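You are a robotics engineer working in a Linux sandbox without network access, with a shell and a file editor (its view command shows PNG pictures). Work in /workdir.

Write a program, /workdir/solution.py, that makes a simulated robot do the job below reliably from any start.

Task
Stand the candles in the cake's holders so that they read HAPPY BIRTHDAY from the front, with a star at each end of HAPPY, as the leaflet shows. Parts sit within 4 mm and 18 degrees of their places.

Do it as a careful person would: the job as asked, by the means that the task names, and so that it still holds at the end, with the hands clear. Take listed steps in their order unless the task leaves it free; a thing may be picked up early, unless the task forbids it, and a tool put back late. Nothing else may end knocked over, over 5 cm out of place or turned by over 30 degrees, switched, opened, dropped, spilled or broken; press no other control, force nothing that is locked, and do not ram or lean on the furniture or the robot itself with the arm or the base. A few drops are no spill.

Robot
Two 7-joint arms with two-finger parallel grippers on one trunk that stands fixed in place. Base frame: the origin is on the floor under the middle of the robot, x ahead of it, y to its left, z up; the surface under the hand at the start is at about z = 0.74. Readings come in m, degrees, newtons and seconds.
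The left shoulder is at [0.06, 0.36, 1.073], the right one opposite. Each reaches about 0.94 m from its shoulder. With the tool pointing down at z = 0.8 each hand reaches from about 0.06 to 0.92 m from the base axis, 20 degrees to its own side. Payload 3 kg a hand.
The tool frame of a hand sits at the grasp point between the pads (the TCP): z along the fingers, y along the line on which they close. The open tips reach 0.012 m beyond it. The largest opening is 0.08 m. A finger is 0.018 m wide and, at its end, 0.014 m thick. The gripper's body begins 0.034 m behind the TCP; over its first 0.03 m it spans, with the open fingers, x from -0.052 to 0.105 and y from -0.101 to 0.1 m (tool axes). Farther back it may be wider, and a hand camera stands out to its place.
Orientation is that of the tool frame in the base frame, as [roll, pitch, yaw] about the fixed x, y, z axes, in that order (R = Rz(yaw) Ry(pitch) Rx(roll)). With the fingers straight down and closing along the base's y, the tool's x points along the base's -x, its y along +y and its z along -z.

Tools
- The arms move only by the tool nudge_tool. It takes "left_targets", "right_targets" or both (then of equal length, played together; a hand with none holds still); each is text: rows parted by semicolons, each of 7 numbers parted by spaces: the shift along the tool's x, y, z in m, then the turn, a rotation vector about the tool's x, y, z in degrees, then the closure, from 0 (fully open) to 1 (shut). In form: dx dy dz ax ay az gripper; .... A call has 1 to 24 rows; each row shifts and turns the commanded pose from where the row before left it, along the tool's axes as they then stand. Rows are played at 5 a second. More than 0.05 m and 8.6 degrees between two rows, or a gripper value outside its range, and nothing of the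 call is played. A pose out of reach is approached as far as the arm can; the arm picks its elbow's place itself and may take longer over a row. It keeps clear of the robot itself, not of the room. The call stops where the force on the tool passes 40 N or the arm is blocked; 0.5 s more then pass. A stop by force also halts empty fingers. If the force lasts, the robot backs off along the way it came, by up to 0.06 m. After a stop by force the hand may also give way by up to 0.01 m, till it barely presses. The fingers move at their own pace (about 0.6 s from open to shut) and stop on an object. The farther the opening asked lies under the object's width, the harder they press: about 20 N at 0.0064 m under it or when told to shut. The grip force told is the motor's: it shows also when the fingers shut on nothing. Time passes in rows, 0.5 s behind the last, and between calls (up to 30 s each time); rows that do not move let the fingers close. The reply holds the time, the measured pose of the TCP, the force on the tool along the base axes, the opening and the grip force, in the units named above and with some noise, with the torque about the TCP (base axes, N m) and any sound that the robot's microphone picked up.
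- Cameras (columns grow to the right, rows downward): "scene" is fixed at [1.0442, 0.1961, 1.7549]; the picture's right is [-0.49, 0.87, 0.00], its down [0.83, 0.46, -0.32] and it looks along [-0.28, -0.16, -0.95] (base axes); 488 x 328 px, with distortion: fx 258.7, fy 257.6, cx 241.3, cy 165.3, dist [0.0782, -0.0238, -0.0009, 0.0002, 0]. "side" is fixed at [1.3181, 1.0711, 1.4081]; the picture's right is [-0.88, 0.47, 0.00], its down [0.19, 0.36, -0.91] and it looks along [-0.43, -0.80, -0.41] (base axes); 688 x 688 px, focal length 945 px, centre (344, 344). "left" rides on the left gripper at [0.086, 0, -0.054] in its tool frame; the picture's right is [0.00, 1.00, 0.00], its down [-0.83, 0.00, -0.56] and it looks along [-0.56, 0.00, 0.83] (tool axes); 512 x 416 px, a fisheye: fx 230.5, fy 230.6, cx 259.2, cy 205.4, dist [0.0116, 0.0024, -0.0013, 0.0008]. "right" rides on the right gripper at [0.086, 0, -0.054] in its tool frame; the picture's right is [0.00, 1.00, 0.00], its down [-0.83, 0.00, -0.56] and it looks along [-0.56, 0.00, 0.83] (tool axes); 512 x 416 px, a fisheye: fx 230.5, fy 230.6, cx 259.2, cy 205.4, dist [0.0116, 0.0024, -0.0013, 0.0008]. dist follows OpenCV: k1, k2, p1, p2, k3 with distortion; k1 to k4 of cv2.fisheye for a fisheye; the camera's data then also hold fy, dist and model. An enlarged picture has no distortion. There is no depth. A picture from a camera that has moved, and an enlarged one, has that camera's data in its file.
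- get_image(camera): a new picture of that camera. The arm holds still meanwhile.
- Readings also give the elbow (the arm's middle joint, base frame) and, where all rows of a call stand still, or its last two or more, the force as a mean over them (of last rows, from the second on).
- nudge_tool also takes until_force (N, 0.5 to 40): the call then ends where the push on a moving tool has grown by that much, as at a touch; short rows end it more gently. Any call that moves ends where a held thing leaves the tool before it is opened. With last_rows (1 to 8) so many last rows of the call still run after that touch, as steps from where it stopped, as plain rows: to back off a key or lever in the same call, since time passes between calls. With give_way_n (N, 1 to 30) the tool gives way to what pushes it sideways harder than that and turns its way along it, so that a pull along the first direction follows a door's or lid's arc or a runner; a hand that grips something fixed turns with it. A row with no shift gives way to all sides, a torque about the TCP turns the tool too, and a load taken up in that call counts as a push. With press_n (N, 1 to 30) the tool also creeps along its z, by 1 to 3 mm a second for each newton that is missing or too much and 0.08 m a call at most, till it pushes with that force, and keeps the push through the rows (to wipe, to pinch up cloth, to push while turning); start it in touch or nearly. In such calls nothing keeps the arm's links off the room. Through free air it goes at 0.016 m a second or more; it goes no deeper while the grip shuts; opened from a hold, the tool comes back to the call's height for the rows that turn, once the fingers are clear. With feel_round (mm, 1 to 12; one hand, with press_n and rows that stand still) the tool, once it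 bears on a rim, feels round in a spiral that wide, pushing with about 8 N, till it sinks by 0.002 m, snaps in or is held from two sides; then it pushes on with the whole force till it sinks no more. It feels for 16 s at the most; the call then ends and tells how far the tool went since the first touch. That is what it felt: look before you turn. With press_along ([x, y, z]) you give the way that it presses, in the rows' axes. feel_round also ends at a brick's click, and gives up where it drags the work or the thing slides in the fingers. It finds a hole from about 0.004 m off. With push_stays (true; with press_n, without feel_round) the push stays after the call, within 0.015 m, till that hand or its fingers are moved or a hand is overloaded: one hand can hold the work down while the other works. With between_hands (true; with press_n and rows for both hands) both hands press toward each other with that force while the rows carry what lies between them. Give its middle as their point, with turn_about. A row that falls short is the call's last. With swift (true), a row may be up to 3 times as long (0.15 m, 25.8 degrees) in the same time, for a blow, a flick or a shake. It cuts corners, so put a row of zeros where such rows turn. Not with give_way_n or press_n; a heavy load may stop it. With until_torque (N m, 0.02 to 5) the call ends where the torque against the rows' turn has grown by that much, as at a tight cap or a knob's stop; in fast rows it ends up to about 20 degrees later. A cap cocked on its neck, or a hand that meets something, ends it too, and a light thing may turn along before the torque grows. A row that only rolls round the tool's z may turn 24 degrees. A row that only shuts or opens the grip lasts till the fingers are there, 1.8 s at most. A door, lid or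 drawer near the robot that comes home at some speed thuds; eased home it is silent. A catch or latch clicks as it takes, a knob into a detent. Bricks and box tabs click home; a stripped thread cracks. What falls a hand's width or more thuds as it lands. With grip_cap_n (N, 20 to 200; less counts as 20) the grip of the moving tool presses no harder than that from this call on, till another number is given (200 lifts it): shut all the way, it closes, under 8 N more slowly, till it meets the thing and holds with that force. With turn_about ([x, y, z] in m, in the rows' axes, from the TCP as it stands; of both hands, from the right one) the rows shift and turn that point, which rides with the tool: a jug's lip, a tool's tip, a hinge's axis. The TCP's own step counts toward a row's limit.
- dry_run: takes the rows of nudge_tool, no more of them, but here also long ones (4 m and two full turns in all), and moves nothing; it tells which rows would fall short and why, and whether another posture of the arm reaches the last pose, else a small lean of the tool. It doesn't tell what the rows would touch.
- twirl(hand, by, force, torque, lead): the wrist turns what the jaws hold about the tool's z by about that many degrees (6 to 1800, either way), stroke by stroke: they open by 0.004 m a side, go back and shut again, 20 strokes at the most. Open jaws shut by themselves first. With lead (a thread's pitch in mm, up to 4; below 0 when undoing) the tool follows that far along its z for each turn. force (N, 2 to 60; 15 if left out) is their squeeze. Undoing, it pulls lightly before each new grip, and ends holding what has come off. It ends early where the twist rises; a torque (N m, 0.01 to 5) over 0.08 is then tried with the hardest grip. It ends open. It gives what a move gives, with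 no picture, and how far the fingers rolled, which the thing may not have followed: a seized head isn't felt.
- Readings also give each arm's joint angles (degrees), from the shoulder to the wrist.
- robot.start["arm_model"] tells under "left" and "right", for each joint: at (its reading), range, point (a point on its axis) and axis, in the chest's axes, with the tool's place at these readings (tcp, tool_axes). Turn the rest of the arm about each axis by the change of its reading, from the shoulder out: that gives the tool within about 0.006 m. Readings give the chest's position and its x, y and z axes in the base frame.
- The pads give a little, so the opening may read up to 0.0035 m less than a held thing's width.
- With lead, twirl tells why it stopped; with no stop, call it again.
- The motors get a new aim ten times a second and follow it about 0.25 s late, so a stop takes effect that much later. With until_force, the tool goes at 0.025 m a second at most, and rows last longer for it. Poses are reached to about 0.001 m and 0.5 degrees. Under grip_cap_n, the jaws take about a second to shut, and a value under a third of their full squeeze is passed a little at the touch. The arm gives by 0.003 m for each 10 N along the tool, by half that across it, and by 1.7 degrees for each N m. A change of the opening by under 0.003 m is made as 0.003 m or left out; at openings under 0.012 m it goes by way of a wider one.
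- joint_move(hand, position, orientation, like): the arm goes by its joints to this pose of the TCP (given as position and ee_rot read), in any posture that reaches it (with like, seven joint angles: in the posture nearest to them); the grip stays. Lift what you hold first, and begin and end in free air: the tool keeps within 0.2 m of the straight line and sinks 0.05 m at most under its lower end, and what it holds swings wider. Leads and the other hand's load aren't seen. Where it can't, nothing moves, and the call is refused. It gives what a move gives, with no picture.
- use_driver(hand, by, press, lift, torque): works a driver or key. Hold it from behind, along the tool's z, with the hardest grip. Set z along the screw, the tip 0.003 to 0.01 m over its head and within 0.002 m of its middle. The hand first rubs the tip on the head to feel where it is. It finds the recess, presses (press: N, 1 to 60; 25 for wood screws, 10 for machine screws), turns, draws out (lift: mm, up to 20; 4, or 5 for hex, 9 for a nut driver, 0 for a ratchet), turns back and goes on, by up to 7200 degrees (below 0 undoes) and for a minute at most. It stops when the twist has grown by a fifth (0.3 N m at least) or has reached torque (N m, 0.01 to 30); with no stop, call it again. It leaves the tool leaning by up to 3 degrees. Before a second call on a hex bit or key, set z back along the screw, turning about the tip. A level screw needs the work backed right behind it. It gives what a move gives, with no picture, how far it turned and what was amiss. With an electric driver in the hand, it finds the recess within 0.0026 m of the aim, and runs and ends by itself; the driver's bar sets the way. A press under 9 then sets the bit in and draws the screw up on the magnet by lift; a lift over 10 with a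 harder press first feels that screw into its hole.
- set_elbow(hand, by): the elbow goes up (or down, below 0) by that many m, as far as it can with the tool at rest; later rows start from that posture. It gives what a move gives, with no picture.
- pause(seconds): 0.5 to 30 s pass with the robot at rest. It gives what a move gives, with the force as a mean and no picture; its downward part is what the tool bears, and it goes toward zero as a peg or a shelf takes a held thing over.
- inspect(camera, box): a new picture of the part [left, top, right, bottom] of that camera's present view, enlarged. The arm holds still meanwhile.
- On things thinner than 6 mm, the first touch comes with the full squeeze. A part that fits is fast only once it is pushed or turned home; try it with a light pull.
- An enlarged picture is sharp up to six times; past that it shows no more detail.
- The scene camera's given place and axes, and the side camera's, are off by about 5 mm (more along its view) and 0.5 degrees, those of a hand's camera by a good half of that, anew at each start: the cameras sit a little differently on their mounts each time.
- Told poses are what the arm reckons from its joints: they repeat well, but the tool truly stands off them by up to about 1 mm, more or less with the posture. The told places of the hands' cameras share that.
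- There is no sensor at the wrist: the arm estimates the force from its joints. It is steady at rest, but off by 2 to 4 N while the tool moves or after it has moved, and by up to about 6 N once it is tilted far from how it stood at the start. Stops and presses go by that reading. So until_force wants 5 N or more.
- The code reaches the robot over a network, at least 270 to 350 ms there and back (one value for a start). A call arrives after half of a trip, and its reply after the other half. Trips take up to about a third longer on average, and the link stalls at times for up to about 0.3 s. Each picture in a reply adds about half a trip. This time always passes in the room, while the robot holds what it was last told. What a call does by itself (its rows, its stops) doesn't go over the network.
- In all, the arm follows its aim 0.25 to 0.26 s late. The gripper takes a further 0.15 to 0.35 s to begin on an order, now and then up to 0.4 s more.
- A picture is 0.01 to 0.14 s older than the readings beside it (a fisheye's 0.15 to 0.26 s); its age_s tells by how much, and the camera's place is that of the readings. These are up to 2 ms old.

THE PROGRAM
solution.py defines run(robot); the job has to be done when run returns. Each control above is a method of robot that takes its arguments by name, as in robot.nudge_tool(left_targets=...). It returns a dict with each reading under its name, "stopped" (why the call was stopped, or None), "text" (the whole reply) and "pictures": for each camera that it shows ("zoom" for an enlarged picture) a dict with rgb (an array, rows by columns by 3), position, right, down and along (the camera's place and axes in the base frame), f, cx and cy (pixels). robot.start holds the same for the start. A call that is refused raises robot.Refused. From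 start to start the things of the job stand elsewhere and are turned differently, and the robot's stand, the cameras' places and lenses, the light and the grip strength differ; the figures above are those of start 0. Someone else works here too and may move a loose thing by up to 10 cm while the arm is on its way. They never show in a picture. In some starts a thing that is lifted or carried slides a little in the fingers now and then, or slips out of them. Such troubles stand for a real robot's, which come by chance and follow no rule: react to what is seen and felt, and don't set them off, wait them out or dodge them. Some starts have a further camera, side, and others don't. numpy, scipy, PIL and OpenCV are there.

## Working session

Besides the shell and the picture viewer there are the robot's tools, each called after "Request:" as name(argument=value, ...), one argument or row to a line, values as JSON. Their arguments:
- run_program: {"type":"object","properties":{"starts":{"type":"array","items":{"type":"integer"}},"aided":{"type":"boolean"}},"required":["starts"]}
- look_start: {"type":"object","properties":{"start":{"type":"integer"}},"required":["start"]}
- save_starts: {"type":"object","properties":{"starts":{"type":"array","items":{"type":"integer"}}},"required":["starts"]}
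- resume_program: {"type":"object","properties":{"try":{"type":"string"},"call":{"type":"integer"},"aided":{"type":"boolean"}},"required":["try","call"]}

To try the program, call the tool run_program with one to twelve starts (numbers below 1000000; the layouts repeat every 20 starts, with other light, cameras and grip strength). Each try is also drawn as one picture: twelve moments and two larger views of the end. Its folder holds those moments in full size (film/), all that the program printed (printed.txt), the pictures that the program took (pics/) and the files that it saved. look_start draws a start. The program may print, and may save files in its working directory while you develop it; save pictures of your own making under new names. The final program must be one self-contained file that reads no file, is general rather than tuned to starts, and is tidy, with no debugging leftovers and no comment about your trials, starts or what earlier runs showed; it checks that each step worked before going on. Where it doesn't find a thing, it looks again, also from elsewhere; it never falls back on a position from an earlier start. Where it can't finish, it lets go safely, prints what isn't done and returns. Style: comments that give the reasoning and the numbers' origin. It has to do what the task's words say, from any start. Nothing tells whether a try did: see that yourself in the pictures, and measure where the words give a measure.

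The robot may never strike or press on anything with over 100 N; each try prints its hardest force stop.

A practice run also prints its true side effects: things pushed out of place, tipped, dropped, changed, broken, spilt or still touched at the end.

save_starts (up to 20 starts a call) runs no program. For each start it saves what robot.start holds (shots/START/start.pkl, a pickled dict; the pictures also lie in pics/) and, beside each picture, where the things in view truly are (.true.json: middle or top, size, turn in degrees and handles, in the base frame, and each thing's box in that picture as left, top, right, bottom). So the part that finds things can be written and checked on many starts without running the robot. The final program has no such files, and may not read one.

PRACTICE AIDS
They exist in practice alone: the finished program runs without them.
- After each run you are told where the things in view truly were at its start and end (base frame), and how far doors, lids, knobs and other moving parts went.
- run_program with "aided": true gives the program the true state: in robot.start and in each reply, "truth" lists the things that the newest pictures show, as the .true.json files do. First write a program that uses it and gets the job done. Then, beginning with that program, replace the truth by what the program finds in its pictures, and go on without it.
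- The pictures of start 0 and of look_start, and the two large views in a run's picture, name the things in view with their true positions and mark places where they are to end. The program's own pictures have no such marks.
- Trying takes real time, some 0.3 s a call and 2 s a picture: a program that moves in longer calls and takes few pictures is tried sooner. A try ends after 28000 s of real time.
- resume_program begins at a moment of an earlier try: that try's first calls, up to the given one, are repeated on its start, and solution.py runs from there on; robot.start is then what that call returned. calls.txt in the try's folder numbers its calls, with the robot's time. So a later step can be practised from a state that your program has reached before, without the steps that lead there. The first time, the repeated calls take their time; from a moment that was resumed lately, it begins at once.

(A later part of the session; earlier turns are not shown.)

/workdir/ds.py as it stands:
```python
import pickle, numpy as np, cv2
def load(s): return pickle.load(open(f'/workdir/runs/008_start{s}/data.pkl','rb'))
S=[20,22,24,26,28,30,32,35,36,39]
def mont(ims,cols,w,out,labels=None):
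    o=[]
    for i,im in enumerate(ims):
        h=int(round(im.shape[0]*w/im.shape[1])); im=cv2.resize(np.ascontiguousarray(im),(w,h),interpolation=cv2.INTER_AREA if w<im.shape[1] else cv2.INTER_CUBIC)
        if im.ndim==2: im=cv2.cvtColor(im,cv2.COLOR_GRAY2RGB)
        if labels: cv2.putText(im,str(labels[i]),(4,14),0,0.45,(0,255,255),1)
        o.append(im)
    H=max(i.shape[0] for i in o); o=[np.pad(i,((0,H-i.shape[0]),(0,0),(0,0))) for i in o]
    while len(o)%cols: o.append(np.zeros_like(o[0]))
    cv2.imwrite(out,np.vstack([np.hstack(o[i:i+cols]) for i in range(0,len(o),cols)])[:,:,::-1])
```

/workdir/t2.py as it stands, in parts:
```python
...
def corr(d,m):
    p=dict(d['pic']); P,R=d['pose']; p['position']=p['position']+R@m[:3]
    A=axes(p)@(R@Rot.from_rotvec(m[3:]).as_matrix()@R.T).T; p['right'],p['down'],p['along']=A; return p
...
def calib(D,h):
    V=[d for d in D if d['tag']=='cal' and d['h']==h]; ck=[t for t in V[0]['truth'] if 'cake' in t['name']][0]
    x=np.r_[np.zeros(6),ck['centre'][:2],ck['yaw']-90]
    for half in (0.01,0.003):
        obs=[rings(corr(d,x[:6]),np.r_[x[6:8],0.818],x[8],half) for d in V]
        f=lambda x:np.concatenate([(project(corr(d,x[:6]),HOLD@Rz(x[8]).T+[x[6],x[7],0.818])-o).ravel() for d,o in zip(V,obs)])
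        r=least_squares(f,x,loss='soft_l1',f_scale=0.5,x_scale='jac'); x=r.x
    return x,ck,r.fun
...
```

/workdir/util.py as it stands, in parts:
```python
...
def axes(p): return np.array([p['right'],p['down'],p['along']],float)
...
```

View /workdir/my/a.png

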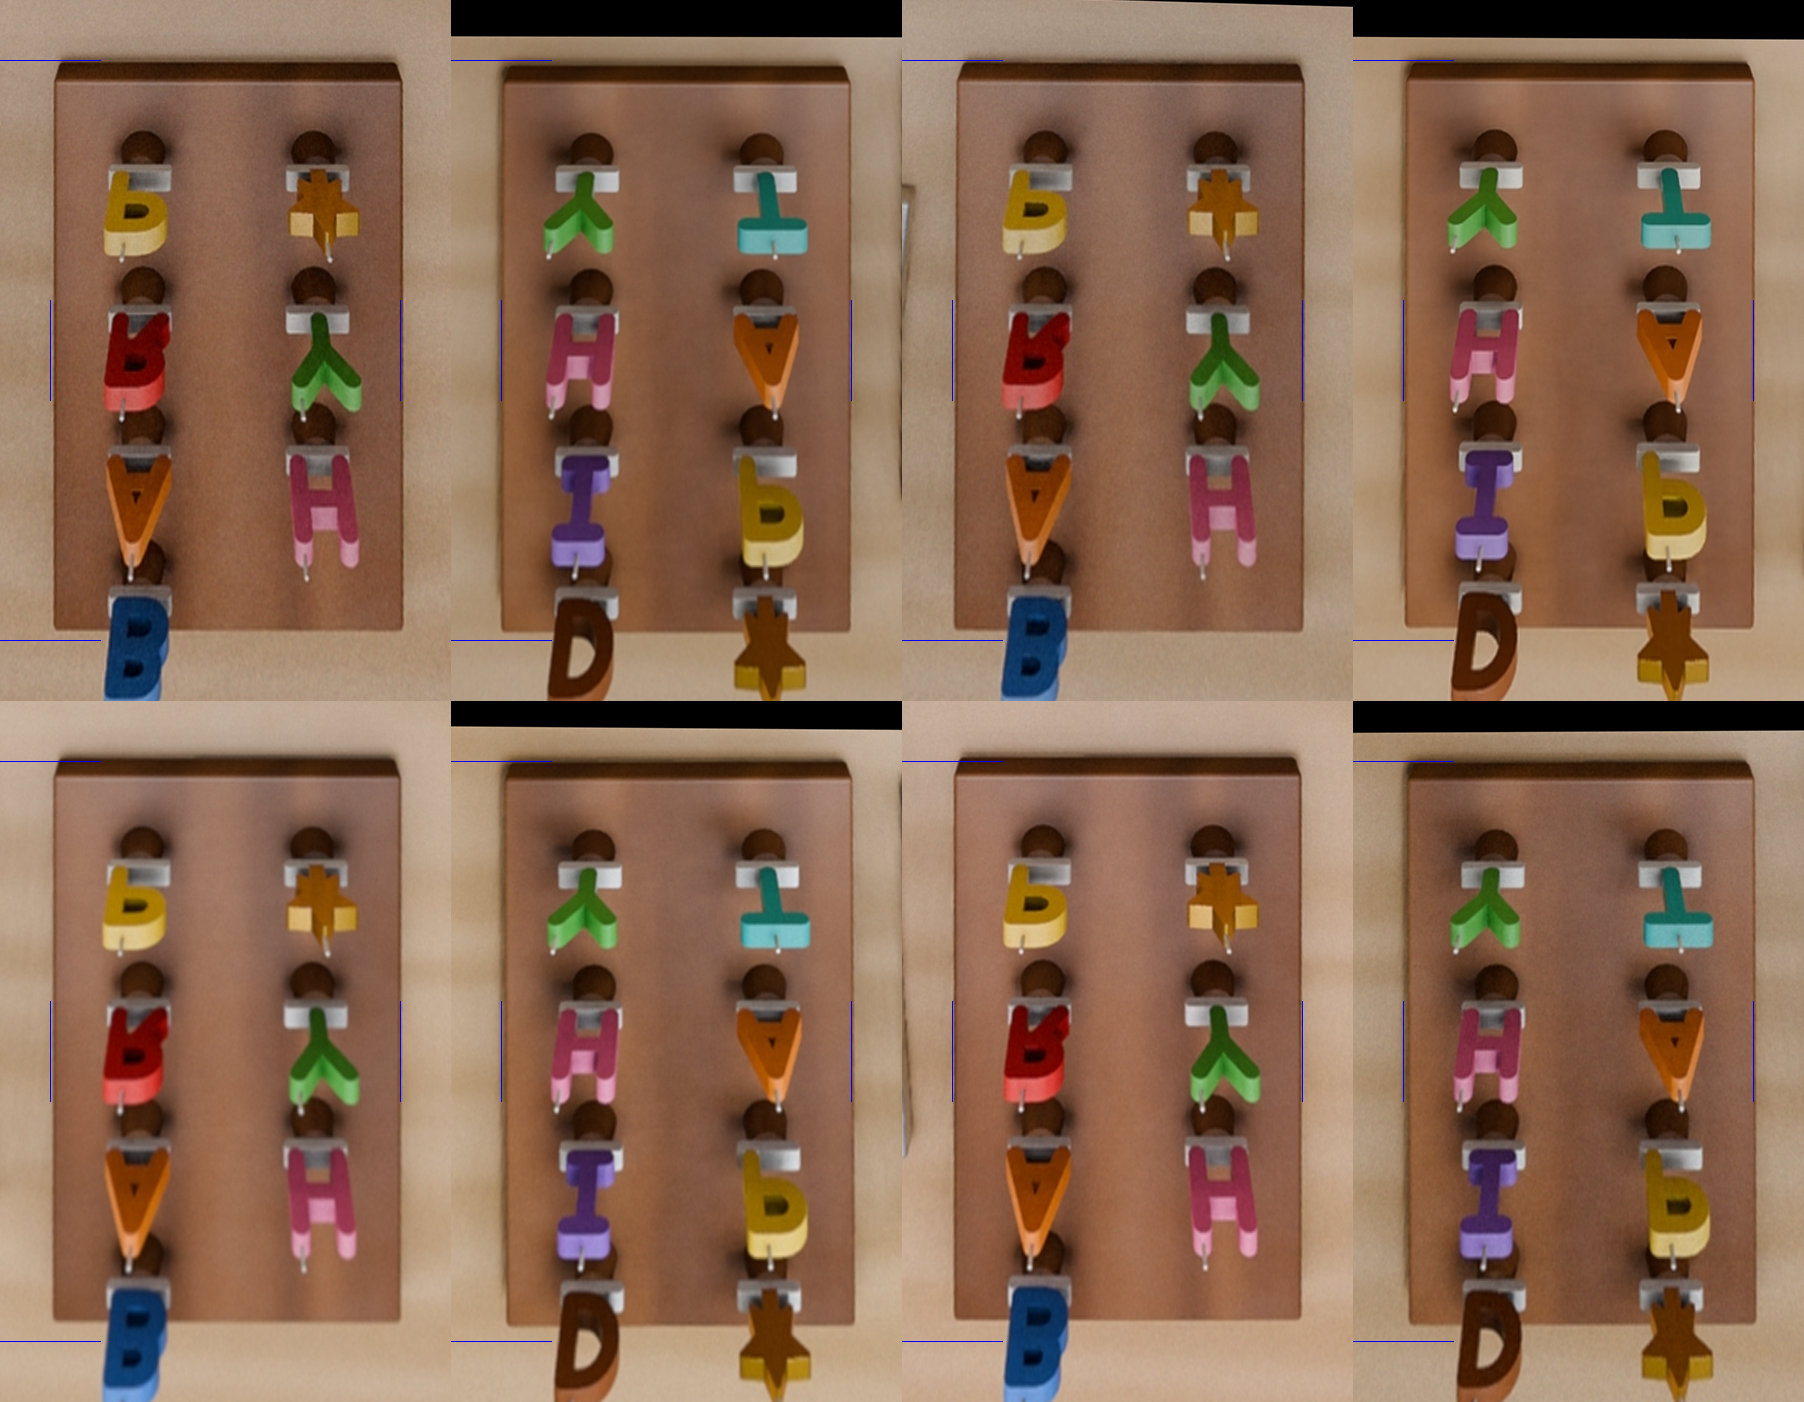

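```bash
cd /workdir; cat > see.py <<'E'
import cv2
import numpy as np
from scipy.ndimage import gaussian_filter1d
from scipy.optimize import least_squares, linear_sum_assignment
from scipy.spatial.transform import Rotation

MM = 0.001
X_AXIS, Y_AXIS, Z_AXIS = np.eye(3)

# ---------------------------------------------------------------- poses (4 x 4 matrices)


def pose(position=(0, 0, 0), turn=(0, 0, 0)):
    """A pose from a position and a rotation vector in degrees."""
    T = np.eye(4)
    T[:3, :3] = Rotation.from_rotvec(turn, degrees=True).as_matrix()
    T[:3, 3] = position
    return T


def moved(T, shift):
    """T shifted along the base axes."""
    return pose(shift) @ T


def place(T, points):
    return np.asarray(points) @ T[:3, :3].T + T[:3, 3]


def heading(T):
    return np.degrees(np.arctan2(T[1, 0], T[0, 0]))


def difference(A, B):
    """Shift and rotation vector (degrees) that lead from A to B, in A's axes."""
    D = inv(A) @ B
    return np.r_[D[:3, 3], Rotation.from_matrix(D[:3, :3]).as_rotvec(degrees=True)]


def unit(v):
    return v / np.maximum(np.linalg.norm(v, axis=-1, keepdims=True), 1e-12)


inv, norm = np.linalg.inv, np.linalg.norm

# ---------------------------------------------------------------- shapes
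# A shape tells which of its edges an eye sees, as rows of point and tangent in its own frame.
# The sizes were measured in enlarged pictures.

EDGE_STEP = 0.8 * MM


def line(a, b, step=EDGE_STEP):
    a, b = np.asarray(a, float), np.asarray(b, float)
    n = max(1, round(norm(b - a) / step))
    return np.c_[a + np.outer((np.arange(n) + 0.5) / n, b - a), np.tile(unit(b - a), (n, 1))]


def circle(centre, radius, n, a=X_AXIS, b=Y_AXIS):
    t = np.arange(n)[:, None] * 2 * np.pi / n
    return np.c_[centre + radius * (np.cos(t) * a + np.sin(t) * b), np.cos(t) * b - np.sin(t) * a]


def bowl(start, top, bottom, width=None):
    """The right half of an ellipse, as a stroke of a letter."""
    t, half = np.linspace(0, np.pi, 25), (top - bottom) / 2
    return list(zip(start + (width or half) * np.sin(t), bottom + half + half * np.cos(t)))


# Centre lines (right, up; mm from the middle of the foot's underside) of strokes 6.4 mm wide.
LOW, TOP = 6.8, 31.8
STROKES = {
    "H": [[(-8, LOW), (-8, TOP)], [(8, LOW), (8, TOP)], [(-8, 19.5), (8, 19.5)]],
    "A": [[(-9, LOW), (0, TOP), (9, LOW)], [(-6.5, 13.7), (6.5, 13.7)]],
    "P": [[(-7, LOW), (-7, TOP), *bowl(1.3, TOP, 17.6), (-7, 17.6)]],
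    "Y": [[(-9, TOP), (0, 19), (9, TOP)], [(0, 19), (0, LOW)]],
    "B": [[(-7, LOW), (-7, TOP), *bowl(0.3, TOP, 19.6), (-7, 19.6), *bowl(2, 19.6, LOW), (-7, LOW)]],
    "I": [[(-6, TOP), (6, TOP)], [(0, TOP), (0, LOW)], [(-6, LOW), (6, LOW)]],
    "R": [[(-7, LOW), (-7, TOP), *bowl(0.85, TOP, 18.3), (-7, 18.3)], [(0.2, 18.3), (8.5, LOW)]],
    "T": [[(-9, TOP), (9, TOP)], [(0, TOP), (0, LOW)]],
    "D": [[(-7.2, LOW), (-7.2, TOP), *bowl(-1.5, TOP, LOW, 9.9), (-7.2, LOW)]],
}
HALF_STAR = [(0.7, 35), (3.9, 26.2), (12.9, 25.6), (12.9, 24), (6.9, 18), (8.5, 8.6), (7, 7.7), (3, 10.7), (3, 2.6)]
WICK_AT = {"H": -8, "Y": -9, "P": -3, "B": -3, "R": -3, "D": -3.7}
HALF_THICK, FOOT_HEIGHT, LETTER_HEIGHT = 4 * MM, 4.2 * MM, 35 * MM
WICK_RADIUS, WICK_TOP, PIN_LENGTH = 0.7 * MM, 42 * MM, 12 * MM


class CandleShape:
    """A letter on a white foot, with a wick. Frame: x out of its face, z up from the foot's underside."""

    CELL, ORIGIN = 0.1 * MM, np.array([-16, -2]) * MM  # the drawing's grid
    box = np.array([0, 0, LETTER_HEIGHT / 2]), np.array([HALF_THICK, 12.5 * MM, LETTER_HEIGHT / 2])

    def __init__(self, kind):
        def cells(points):
            return [np.int32(np.round((np.array(p) * MM - self.ORIGIN) / self.CELL)) for p in points]

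        letter, foot = np.zeros((2, 400, 320), np.uint8)
        if kind == "*":
            cv2.fillPoly(letter, cells([HALF_STAR + [(-w, u) for w, u in HALF_STAR[::-1]]]), 1)
        else:
            cv2.polylines(letter, cells(STROKES[kind]), False, 1, 64)
        cv2.polylines(foot, cells([[(-10.7, 1.3), (10.7, 1.3), (10.7, 2.9), (-10.7, 2.9)]]), True, 1, 26)
        letter[foot > 0] = 0
        self.core = cv2.erode(letter | foot, np.ones((5, 5), np.uint8))
        self.loops = [(loop, part is letter) for part in (letter, foot) for loop in self.outlines(part)]
        self.wick = np.array([0, WICK_AT.get(kind, 0) * MM, 0])
        inside = np.argwhere(cv2.erode(letter, np.ones((25, 25), np.uint8))[::15, ::15])[:, ::-1] * 15
        self.inside = np.c_[np.zeros(len(inside)), inside * self.CELL + self.ORIGIN]

    def outlines(self, drawing):
        for contour in cv2.findContours(drawing, cv2.RETR_LIST, cv2.CHAIN_APPROX_NONE)[0]:
            flat = gaussian_filter1d(contour[:, 0] * self.CELL + self.ORIGIN, 3, axis=0, mode="wrap")
            points = np.c_[np.zeros(len(flat)), flat]
            yield np.c_[points, unit(np.roll(points, -1, 0) - np.roll(points, 1, 0))]

    def seen(self, points, eye):
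        """Walk from each point toward the eye, and see whether that leads through the wax."""
        walk = points[:, None] + unit(eye - points)[:, None] * np.arange(0.6, 42, 0.8)[:, None] * MM
        cell = np.clip(np.int32((walk[..., 1:] - self.ORIGIN) / self.CELL), 0, (319, 399))
        return ~((abs(walk[..., 0]) < HALF_THICK) & (self.core[cell[..., 1], cell[..., 0]] > 0)).any(1)

    def edges(self, eye):
        parts, across = [], HALF_THICK * X_AXIS
        for loop, is_letter in self.loops:
            own = loop[:, 2] > FOOT_HEIGHT + 0.3 * MM if is_letter else np.ones(len(loop), bool)
            rim = loop[own][:: round(EDGE_STEP / self.CELL)]
            parts += [rim + np.r_[across, 0, 0, 0], rim - np.r_[across, 0, 0, 0]]
            # Where the narrow side turns away from the eye, its horizon runs across the thickness.
            facing = np.cross(loop[:, 3:], eye - loop[:, :3])[:, 0] > 0
            parts += [line(p - across, p + across) for p in loop[own & (facing != np.roll(facing, 1)), :3]]
        aside = WICK_RADIUS * unit(np.cross(eye - self.wick, Z_AXIS))
        base, tip = self.wick + (LETTER_HEIGHT + MM) * Z_AXIS, self.wick + WICK_TOP * Z_AXIS
        end = tip + np.cross(aside, Z_AXIS)
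        parts += [line(base + aside, tip + aside), line(base - aside, tip - aside), line(end - aside, end + aside)]
        edges = np.vstack(parts)
        return edges[self.seen(edges[:, :3], eye)]

    def wax(self, eye):
        """Points that the eye sees as coloured wax."""
        return self.inside


CANDLES = {kind: CandleShape(kind) for kind in [*STROKES, "*"]}


class CakeShape:
    """The holders' rims and the beads round the top. Frame: x to the front, z = 0 at the rims."""

    height = 0.818
    seats = np.array([(-0.030, (i - 3) * 0.031, 0) for i in range(7)]
                     + [(0.028, (i - 3.5) * 0.031, 0) for i in range(8)])
    border, bead_z, bead_radius = np.array([0.0705, 0.1355]), -0.010, 0.0037

    def edges(self, eye):
        parts = [circle(seat, r, n) for seat in self.seats for r, n in ((7 * MM, 24), (4 * MM, 16))]
        for axis in (0, 1):
            for side in (-1, 1):
                out, along = side * np.eye(3)[axis], np.eye(3)[1 - axis]
                middle = out * self.border[axis] + self.bead_z * Z_AXIS
                # A row of beads is taken as a tube, of which the horizon against the icing counts.
                inward = unit(np.cross(eye - middle, along))
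                inward *= -np.sign(inward @ out)
                half = along * (self.border[1 - axis] - 0.012)
                parts.append(line(middle - half, middle + half, 0.0015) + np.r_[inward * self.bead_radius, 0, 0, 0])
        return np.vstack(parts)


class RackShape:
    """The edge of the rack's top. Frame: x along it, z = 0 at the sockets' rims."""

    height = 0.766
    seats = np.array([(x, y, 0) for y in (-0.034, 0.034) for x in (-0.081, -0.027, 0.027, 0.081)])
    border, top_z = np.array([0.109, 0.0695]), -0.012

    def edges(self, eye):
        corners = [(*(self.border * s), self.top_z) for s in ((1, 1), (1, -1), (-1, -1), (-1, 1), (1, 1))]
        return np.vstack([line(a, b, 0.002) for a, b in zip(corners, corners[1:])])


CAKE, RACK = CakeShape(), RackShape()

# ---------------------------------------------------------------- pictures


def sample(image, uv):
    """The image's values at pixel places of any array shape; zero outside."""
    flat = np.float32(uv.reshape(-1, 2))
    padded = np.pad(flat, ((0, -len(flat) % 1024), (0, 0))).reshape(-1, 1024, 2)
    values = cv2.remap(image, padded, None, cv2.INTER_LINEAR)
    return values.reshape(-1, *image.shape[2:])[: len(flat)].reshape(*uv.shape[:-1], *image.shape[2:])


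class View:
    """A picture with its camera. `correction` moves the camera from its told pose to its true one."""

    def __init__(self, picture, correction=np.eye(4), blocks=()):
        self.picture, self.blocks = picture, list(blocks)
        told = pose(picture["position"])
        told[:3, :3] = np.transpose([picture["right"], picture["down"], picture["along"]])
        self.camera = correction @ told
        self.eye = self.camera[:3, 3]
        # In logarithms an edge is as strong in a shadow as in the light, and hue doesn't hang on brightness.
        self.log = np.log(np.float32(picture["rgb"]) + 12)
        grey = self.log.mean(2, keepdims=True)
        channels = cv2.GaussianBlur(np.dstack([grey, 1.5 * (self.log - grey)]), (0, 0), 1.0)
        gx, gy = (cv2.Sobel(channels, -1, *order, scale=1 / 8) for order in ((1, 0), (0, 1)))
        xx, xy, yy = (gx * gx).sum(2), (gx * gy).sum(2), (gy * gy).sum(2)
        self.tensor = np.dstack([xx, 2 * xy, yy])
        self.grain = 6 * float(np.median(xx + yy)) + 1e-5
        # Edge direction as a vector of twice its angle: length 1 on a clear edge, 0 in mere grain.
        self.direction = np.dstack([xx - yy, 2 * xy]) / (cv2.dilate(xx + yy, np.ones((5, 5))) + self.grain)[..., None]

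    def project(self, points):
        p = self.picture
        local = (points - self.eye) @ self.camera[:3, :3]
        xy = local[..., :2] / np.maximum(local[..., 2:], 1e-3)
        if p.get("model") == "fisheye":
            r = norm(xy, axis=-1, keepdims=True) + 1e-9
            angle = np.arctan(r)
            xy = xy * angle * np.polyval([*p["dist"][::-1], 1], angle**2) / r
        elif "dist" in p:
            xy = xy * np.polyval([p["dist"][1], p["dist"][0], 1], np.minimum((xy**2).sum(-1, keepdims=True), 2))
        return xy * (p["f"], p.get("fy", p["f"])) + (p["cx"], p["cy"])

    def shows(self, points, blocks=()):
        """Which points lie in the picture, and behind none of the blocks (pose, middle, half size)."""
        uv = self.project(points)
        good = ((uv > 4) & (uv < np.array(self.log.shape[1::-1]) - 5)).all(1)
        for T, middle, half in [*self.blocks, *blocks]:
            start, eye = place(inv(T), points) - middle, place(inv(T), self.eye) - middle
            t = (np.array([-half, half])[:, None] - start) / (eye - start + 1e-12)
            enter, leave = t.min(0).max(1), t.max(0).min(1)
            good &= (enter > leave) | (leave < 0) | (enter > 1)
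        return good

    def edges(self, shape, T, blocks=()):
        """The shape's edge points in sight, their normals in the picture and their weights."""
        edges = shape.edges(place(inv(T), self.eye))
        edges = edges[self.shows(place(T, edges[:, :3]), blocks)]
        points = edges[:, :3]
        run = self.project(place(T, points + MM * edges[:, 3:])) - self.project(place(T, points))
        # A foreshortened edge is short in the picture and counts for less.
        length = norm(run, axis=1)
        return points, unit(run)[:, ::-1] * (1, -1), length / max(length.max(initial=0), 1e-9)

    def agreement(self, points, normals, weights, blur=0.7):
        """How well the picture's edges follow the given ones: about 0.7 for a match, 0 by chance."""
        found = sample(cv2.GaussianBlur(self.direction, (0, 0), blur), self.project(points))
        nx, ny = normals.T
        return (found[..., 0] * (nx * nx - ny * ny) + found[..., 1] * 2 * nx * ny) @ weights / (weights.sum() + 1e-9)

    def score(self, shape, T, blocks=()):
        points, normals, weights = self.edges(shape, T, blocks)
        return self.agreement(place(T, points), normals, weights) if len(points) > 10 else 0.0

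    def pixel_size(self, T):
        return norm(T[:3, 3] - self.eye) / self.picture["f"]

    def search(self, shape, starts, reach, blocks=()):
        """The best of the poses `starts`, each shifted on a grid up to `reach` along its own axes."""
        best = (-1, starts[0])
        for T in starts:
            points, normals, weights = self.edges(shape, T, blocks)
            if len(points) < 10:
                continue
            few = slice(None, None, len(points) // 500 + 1)
            step = max(2 * self.pixel_size(T), max(reach) / 14)
            grid = np.stack(np.meshgrid(*[step * np.arange(-(r // step), r // step + 1) for r in reach]), -1)
            grid = grid.reshape(-1, 1, 3)
            scores = self.agreement(place(T, points[few] + grid), normals[few], weights[few],
                                    0.5 * step / self.pixel_size(T))
            if scores.max() > best[0]:
                best = scores.max(), T @ pose(grid[scores.argmax(), 0])
        return best[1]

    def refine(self, shape, T, spread, blocks=(), expected=None):
        """Pull the shape's edges onto the picture's. `spread` (m and degrees, in the shape's axes)
        tells how far the pose may lie from the expected one; that settles what the picture leaves open."""
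        expected, spread = T if expected is None else expected, np.array(spread, float)
        free = np.flatnonzero(spread)
        for reach in (5, 4, 3, 3, 2, 2):
            points, normals, weights = self.edges(shape, T, blocks)
            if len(points) < 10:
                break
            uv, offsets = self.project(place(T, points)), np.arange(-reach - 0.5, reach + 0.6, 0.5)
            nx, ny = normals.T
            profile = sample(self.tensor, uv[:, None] + offsets[:, None] * normals[:, None])
            profile = np.einsum("nkc,nc->nk", profile, np.c_[nx * nx, nx * ny, ny * ny])
            before, here, after = profile[:, :-2], profile[:, 1:-1], profile[:, 2:]
            quality = (here > before) & (here >= after)
            quality = quality * here / (here + self.grain) * np.exp(-(offsets[1:-1] / reach) ** 2)
            peak = np.arange(len(uv)), quality.argmax(1)
            gap = offsets[1:-1][peak[1]] + 0.25 * ((before - after) / np.minimum(before + after - 2 * here, -1e-12))[peak]
            weights = weights * quality[peak]
            gap = np.where(weights > 0, gap, 0)
            # Pixels of edge movement for each unit of spread
            slope = np.stack([((self.project(place(T @ pose(d[:3], d[3:]), points)) - uv) * normals).sum(1) / 0.01
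                              for d in np.diag(0.01 * spread)[free]], 1)
            off, step = difference(expected, T)[free] / spread[free], np.zeros(len(free))
            for _ in range(4):
                w = EDGE_TRUST * weights / (1 + (3 * (gap - slope @ step) / reach) ** 2)
                step = np.linalg.solve((slope.T * w) @ slope + np.eye(len(free)), (slope.T * w) @ gap - off)
            d = np.zeros(6)
            d[free] = step * spread[free]
            T = T @ pose(d[:3], d[3:])
        return T

    def hue(self, points):
        """Median log(red / green) and log(blue / green) at these points."""
        r, g, b = sample(self.log, self.project(points)).T
        return np.median([r - g, b - g], axis=1)


# Neighbouring edge points share their errors, so four of them count as one reading to a pixel.
EDGE_TRUST = 0.25
E
cat > dv.py <<'E'
# dev helpers
from see import *
from ds import *
CAL=pickle.load(open('/workdir/my/calib.pkl','rb'))
def tool(d):
    T=np.eye(4); T[:3,3],T[:3,:3]=d['pose']; return T
def view(s,d,cal=True):
    m=CAL[s,d['h']]; T=tool(d); c=np.array([0.086,0,-0.054])
    M=pose(c+m[:3],np.degrees(m[3:6]))@pose(-c)
    return View(d['pic'],T@M@inv(T) if cal else np.eye(4))
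def kind(t): return '*' if 'star' in t['name'] else t['name'].split()[1].upper()
def tpose(t):
    if 'cake' in t['name']: return pose([*t['centre'][:2],0.818],[0,0,t['yaw']-90])
    return pose(np.array(t['centre'])-[0,0,0.012],[0,0,t['yaw']-90])
def draw(v,items,scale=2,im=None):
    im=cv2.resize(v.picture['rgb'],None,fx=scale,fy=scale,interpolation=cv2.INTER_CUBIC) if im is None else im
    for it in items:
        sh,T=it[:2]; P,n,w=v.edges(sh,T,it[2] if len(it)>2 else ())
        for u in v.project(place(T,P)): cv2.circle(im,tuple(np.int32(np.round(((u+0.5)*scale-0.5)*16))),12,(0,255,0),-1,cv2.LINE_AA,4)
    return im
def fmt(d): return '[%s]'%' '.join('%5.1f'%x for x in np.r_[d[:3]*1000,d[3:]])
E
cat > t4.py <<'E'
from dv import *
import time
ims=[]
for s in S[:2]:
    D=load(s)
    for d in D:
        if d['tag'] in('hover',):
            v=view(s,d); t=min([t for t in d['truth'] if t['name']==d['name']],key=lambda t:norm(np.array(t['centre'])-d['at']))
            sh=CANDLES[kind(t)]; T0=tpose(t); t0=time.time()
            T=v.search(sh,[T0@pose([0.003,-0.003,0])],(0.008,0.008,0)); T=v.refine(sh,T,[.005,.005,0,0,0,3])
            print(s,d['h'],kind(t),fmt(difference(T0,T)),'%.2f'%v.score(sh,T),np.round(v.hue(place(T,sh.inside)),2),'%.2fs'%(time.time()-t0))
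            ims.append(draw(v,[(sh,T)])[:,256:768])
mont(ims,8,256,'my/a.png')
mont(ims[:4],4,512,'my/a.png')
E
python3 t4.py
```

```text
20 right D [  0.6   1.0   0.0   0.0   0.0  -0.5] 0.57 [ 0.57 -0.87] 0.04s
20 left A [  0.3  -0.2   0.0   0.0   0.0  -0.3] 0.56 [ 0.78 -0.9 ] 0.03s
20 right H [  0.3  -0.2   0.0   0.0   0.0  -0.6] 0.59 [0.87 0.21] 0.03s
20 left Y [  0.4  -0.4   0.0   0.0   0.0   0.0] 0.50 [-0.37 -1.14] 0.02s
22 right D [ -0.0   1.2   0.0   0.0   0.0  -0.4] 0.54 [ 0.59 -0.91] 0.03s
22 left Y [  0.4  -1.0   0.0   0.0   0.0  -0.1] 0.54 [-0.41 -1.18] 0.02s
22 right * [ -0.0   1.6   0.0   0.0   0.0  -0.2] 0.47 [ 0.33 -2.15] 0.03s
22 left R [  0.3  -0.5   0.0   0.0   0.0  -0.2] 0.52 [ 1.34 -0.19] 0.02s
```

View /workdir/my/a.png

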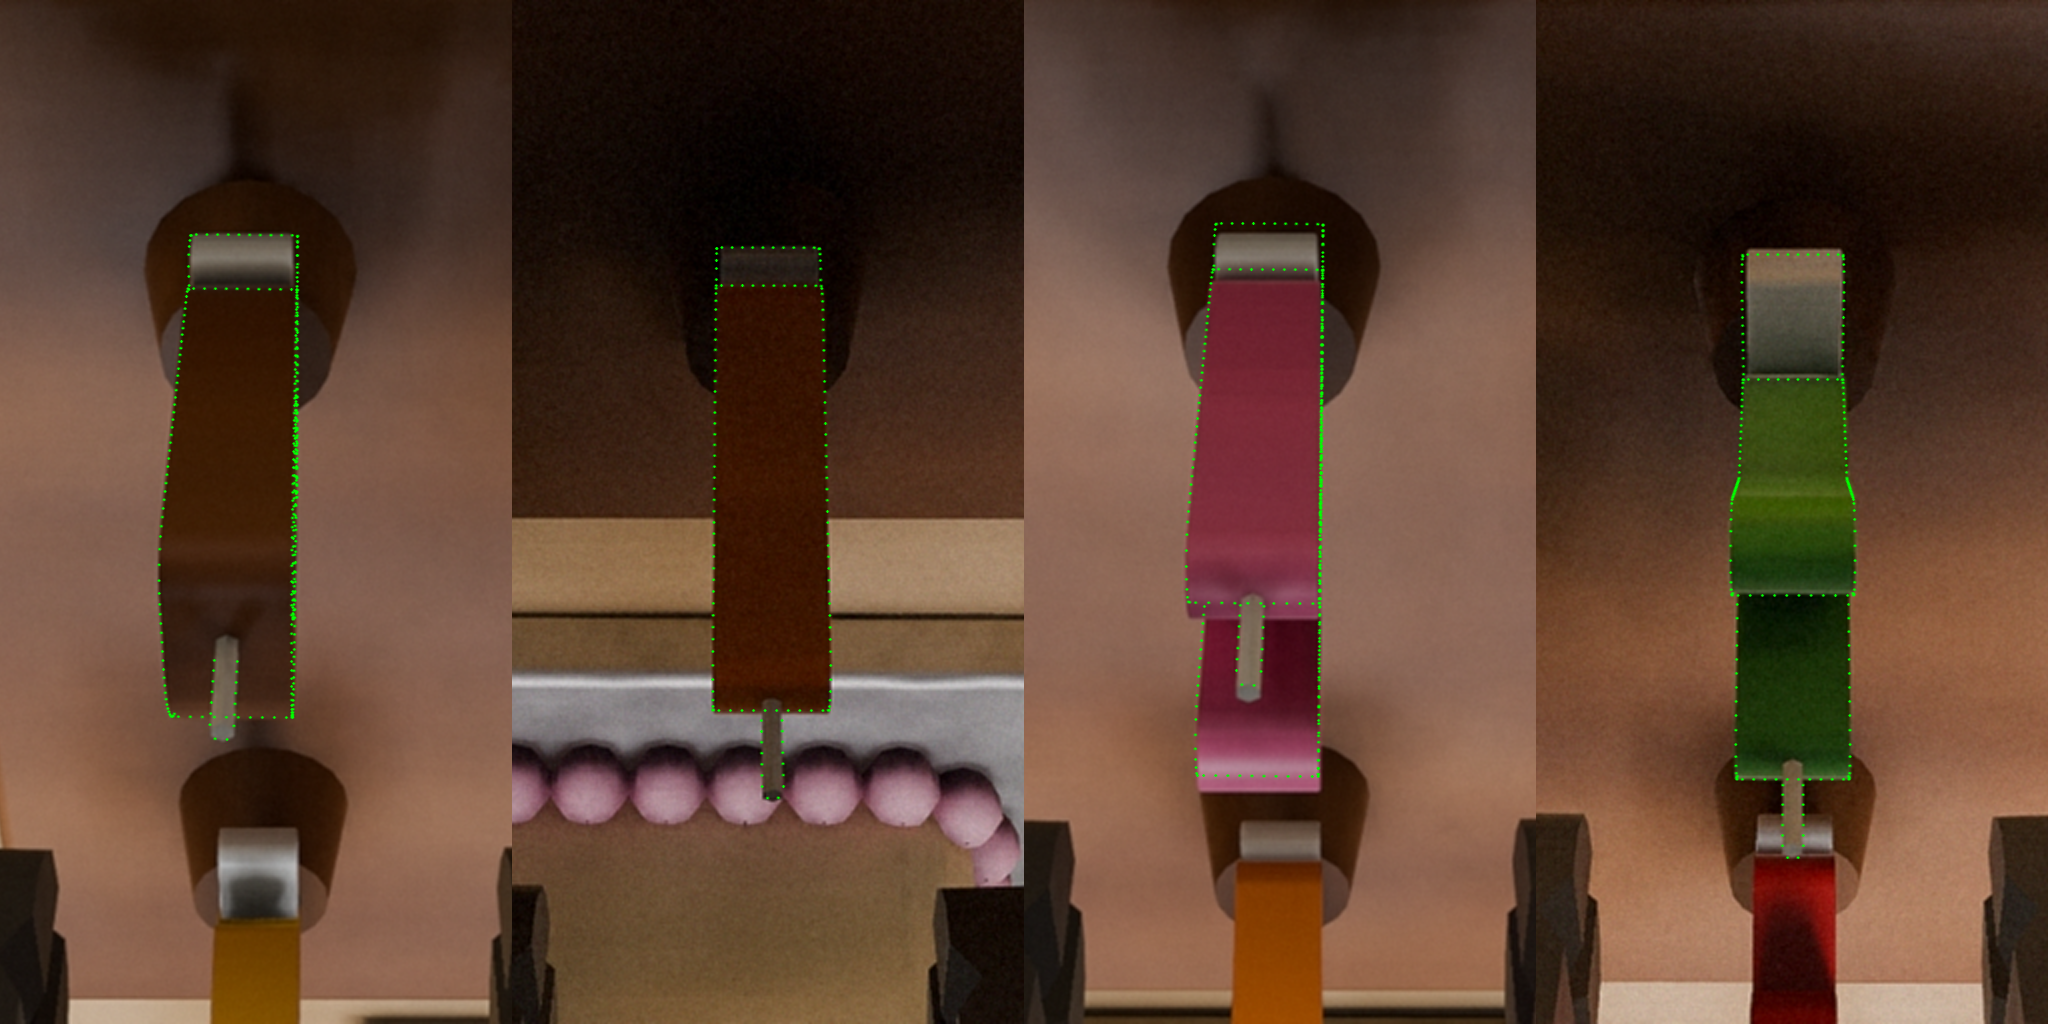

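```bash
cd /workdir; python3 - <<'E'
s=open('see.py').read()
old=s[s.index("        points = edges[:, :3]\n        run ="):s.index("    def agreement")]
new='''        points, uv = edges[:, :3], self.project(place(T, edges[:, :3]))
        run = self.project(place(T, points + EDGE_STEP * edges[:, 3:])) - uv
        normals, length = unit(run)[:, ::-1] * (1, -1), norm(run, axis=1)
        # Edges count by their length in the picture, and once where several fall together. The few edges
        # that run one way count about as much as the many that run another: each fixes one direction.
        parallel = (normals @ normals.T) ** 8
        together = np.exp(-cdist(uv, uv, "sqeuclidean") / length.max(initial=1) ** 2) * parallel
        weights = length / np.maximum(together @ length, length.max(initial=1))
        weights /= parallel @ weights + 0.15 * weights.sum()
        return points, normals, weights / weights.sum()

'''
s=s.replace(old,new).replace("from scipy.spatial.transform","from scipy.spatial.distance import cdist\nfrom scipy.spatial.transform")
s=s.replace('''# Neighbouring edge points share their errors, so four of them count as one reading to a pixel.
EDGE_TRUST = 0.25''','''# Neighbouring edge points share their errors, so a whole outline counts as 60 readings to a pixel.
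EDGE_TRUST = 60''')
open('see.py','w').write(s)
E
cat > t4.py <<'E'
from dv import *
import time
ims=[]; out=[]
for s in S:
    D=load(s)
    for d in D:
        if d['tag'] in('hover',):
            v=view(s,d); t=min([t for t in d['truth'] if t['name']==d['name']],key=lambda t:norm(np.array(t['centre'])-d['at']))
            sh=CANDLES[kind(t)]; T0=tpose(t); t0=time.time()
            T=v.search(sh,[T0@pose([0.003,-0.003,0])],(0.008,0.008,0)); T=v.refine(sh,T,[.005,.005,0,0,0,3])
            T2=v.refine(sh,T,[.005,.005,0.005,0,0,3])
            out.append((kind(t),d['h'],s,fmt(difference(T0,T)),'%.2f'%v.score(sh,T),'z free',fmt(difference(T,T2)),np.round(v.hue(place(T,sh.inside)),2)))
            ims.append((kind(t)+d['h'],draw(v,[(sh,T)])[150:950,382:642]))
for o in sorted(out,key=lambda o:o[:3]): print(*o)
ims=dict(ims); K=sorted(ims)
mont([ims[k] for k in K],8,250,'my/a.png',K)
E
python3 t4.py
```

```text
* left 24 [  0.6  -0.4   0.0   0.0   0.0   0.1] 0.46 z free [  0.0  -0.9  -0.8   0.0   0.0  -0.1] [ 0.36 -1.76]
* left 26 [  0.1   0.0   0.0   0.0   0.0  -0.1] 0.42 z free [  0.0  -0.3  -0.4   0.0   0.0  -0.1] [ 0.41 -1.54]
* left 28 [  0.2  -1.0   0.0   0.0   0.0   0.2] 0.45 z free [  0.0  -0.3  -0.4   0.0   0.0   0.0] [ 0.38 -1.57]
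* left 30 [  0.9  -0.4   0.0   0.0   0.0  -0.4] 0.50 z free [ -0.0   0.1   0.1   0.0   0.0  -0.0] [ 0.42 -1.5 ]
* left 39 [ -0.4  -0.5   0.0   0.0   0.0   0.3] 0.51 z free [ -0.0  -0.2  -0.2   0.0   0.0  -0.0] [ 0.42 -1.61]
* right 22 [ -0.0   1.6   0.0   0.0   0.0  -0.2] 0.43 z free [  0.0   0.1  -0.2   0.0   0.0  -0.0] [ 0.33 -2.15]
* right 32 [  1.0   1.7   0.0   0.0   0.0  -0.2] 0.44 z free [  0.1   2.0  -2.3   0.0   0.0   0.1] [ 0.34 -2.14]
A left 20 [  0.4  -0.2   0.0   0.0   0.0  -0.2] 0.54 z free [ -0.0   0.4   0.4   0.0   0.0  -0.1] [ 0.78 -0.9 ]
A left 30 [  0.5  -0.2   0.0   0.0   0.0  -0.3] 0.53 z free [ -0.0   0.4   0.5   0.0   0.0   0.0] [ 0.8  -0.96]
A left 32 [  0.1  -1.1   0.0   0.0   0.0   0.5] 0.50 z free [  0.0   0.2   0.2   0.0   0.0   0.1] [ 0.8  -0.76]
B left 26 [  0.1  -0.3   0.0   0.0   0.0  -0.1] 0.54 z free [  0.0   0.7   0.7   0.0   0.0   0.3] [-0.47  0.38]
B left 35 [ -0.1  -0.4   0.0   0.0   0.0   0.1] 0.54 z free [  0.0   0.6   0.6   0.0   0.0  -0.1] [-0.48  0.39]
D right 20 [  0.6   1.0   0.0   0.0   0.0  -0.3] 0.55 z free [ -0.0  -0.3   0.3   0.0   0.0  -0.1] [ 0.58 -0.88]
D right 22 [ -0.0   1.2   0.0   0.0   0.0  -0.4] 0.50 z free [ -0.1  -0.7   0.8   0.0   0.0  -0.0] [ 0.59 -0.91]
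D right 24 [  0.8  -0.1   0.0   0.0   0.0  -0.2] 0.61 z free [ -0.0  -0.2   0.3   0.0   0.0  -0.0] [ 0.59 -0.94]
D right 26 [  0.2  -0.4   0.0   0.0   0.0   0.1] 0.61 z free [  0.0   0.0  -0.0   0.0   0.0  -0.0] [ 0.56 -0.82]
D right 28 [ -0.1   1.5   0.0   0.0   0.0  -0.3] 0.58 z free [  0.0   0.2  -0.3   0.0   0.0   0.0] [ 0.53 -0.78]
D right 30 [ -0.1   0.8   0.0   0.0   0.0  -0.1] 0.59 z free [ -0.0   0.1  -0.1   0.0   0.0   0.0] [ 0.57 -0.79]
D right 32 [  0.4   1.1   0.0   0.0   0.0  -0.0] 0.55 z free [ -0.0  -0.1   0.2   0.0   0.0   0.0] [ 0.57 -0.79]
D right 35 [  0.2   0.6   0.0   0.0   0.0  -0.1] 0.55 z free [ -0.0  -0.3   0.4   0.0   0.0   0.1] [ 0.56 -0.77]
D right 36 [ -0.1  -0.7   0.0   0.0   0.0  -0.5] 0.58 z free [ -0.0  -0.0   0.0   0.0   0.0  -0.0] [ 0.54 -0.84]
D right 39 [  0.5  -0.1   0.0   0.0   0.0   0.4] 0.51 z free [  0.0   0.4  -0.4   0.0   0.0  -0.0] [ 0.58 -0.83]
H right 20 [  0.3  -0.3   0.0   0.0   0.0  -0.5] 0.48 z free [ -0.0  -0.3   0.3   0.0   0.0  -0.1] [0.87 0.21]
H right 28 [ -0.4   1.4   0.0   0.0   0.0  -0.2] 0.50 z free [ -0.0  -1.1   1.7   0.0   0.0  -0.1] [0.83 0.26]
H right 30 [ -0.3   0.1   0.0   0.0   0.0  -0.3] 0.52 z free [ -0.1   1.0  -0.7   0.0   0.0   0.2] [0.85 0.27]
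H right 36 [ -0.4  -0.1   0.0   0.0   0.0   0.3] 0.52 z free [ -0.0  -1.1   1.4   0.0   0.0  -0.1] [0.83 0.22]
I right 35 [ -0.3   0.3   0.0   0.0   0.0  -0.0] 0.52 z free [ -0.0  -0.7   1.0   0.0   0.0  -0.1] [0.39 0.58]
P left 36 [  0.3   0.4   0.0   0.0   0.0  -0.0] 0.56 z free [  0.0  -0.3  -0.3   0.0   0.0  -0.0] [ 0.34 -1.61]
P right 26 [ -0.0  -0.4   0.0   0.0   0.0  -0.5] 0.60 z free [  0.0   0.9  -1.0   0.0   0.0   0.3] [ 0.28 -1.83]
R left 22 [  0.3  -0.5   0.0   0.0   0.0  -0.2] 0.48 z free [ -0.0   0.3   0.3   0.0   0.0  -0.0] [ 1.34 -0.19]
R left 32 [  0.0  -0.7   0.0   0.0   0.0   0.6] 0.46 z free [ -0.0   0.1   0.0   0.0   0.0   0.0] [ 1.35 -0.12]
R left 35 [ -0.2  -0.3   0.0   0.0   0.0   0.1] 0.52 z free [ -0.0   0.5   0.4   0.0   0.0   0.0] [ 1.3  -0.17]
R left 39 [ -0.3  -0.3   0.0   0.0   0.0   0.1] 0.56 z free [  0.0   0.5   0.5   0.0   0.0   0.0] [ 1.38 -0.14]
Y left 20 [  0.4  -0.4   0.0   0.0   0.0   0.0] 0.47 z free [  0.0   0.2   0.2   0.0   0.0   0.0] [-0.37 -1.14]
Y left 22 [  0.4  -0.9   0.0   0.0   0.0  -0.1] 0.49 z free [  0.0   0.7   0.8   0.0   0.0   0.0] [-0.41 -1.18]
Y left 24 [  0.2   0.0   0.0   0.0   0.0  -0.2] 0.48 z free [ -0.0   0.0   0.0   0.0   0.0  -0.0] [-0.42 -1.16]
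Y left 28 [  0.0  -1.5   0.0   0.0   0.0   0.6] 0.54 z free [  0.0   0.6   0.5   0.0   0.0   0.0] [-0.36 -0.99]
Y left 36 [  0.3   0.1   0.0   0.0   0.0  -0.0] 0.51 z free [ -0.0   0.2   0.2   0.0   0.0  -0.0] [-0.43 -1.12]
Y right 24 [  0.5   0.3   0.0   0.0   0.0  -0.2] 0.52 z free [  0.0  -0.4   0.5   0.0   0.0   0.0] [-0.47 -1.02]
Y right 39 [  0.9   0.7   0.0   0.0   0.0   0.3] 0.49 z free [  0.0  -0.5   0.6   0.0   0.0   0.0] [-0.49 -0.98]
```

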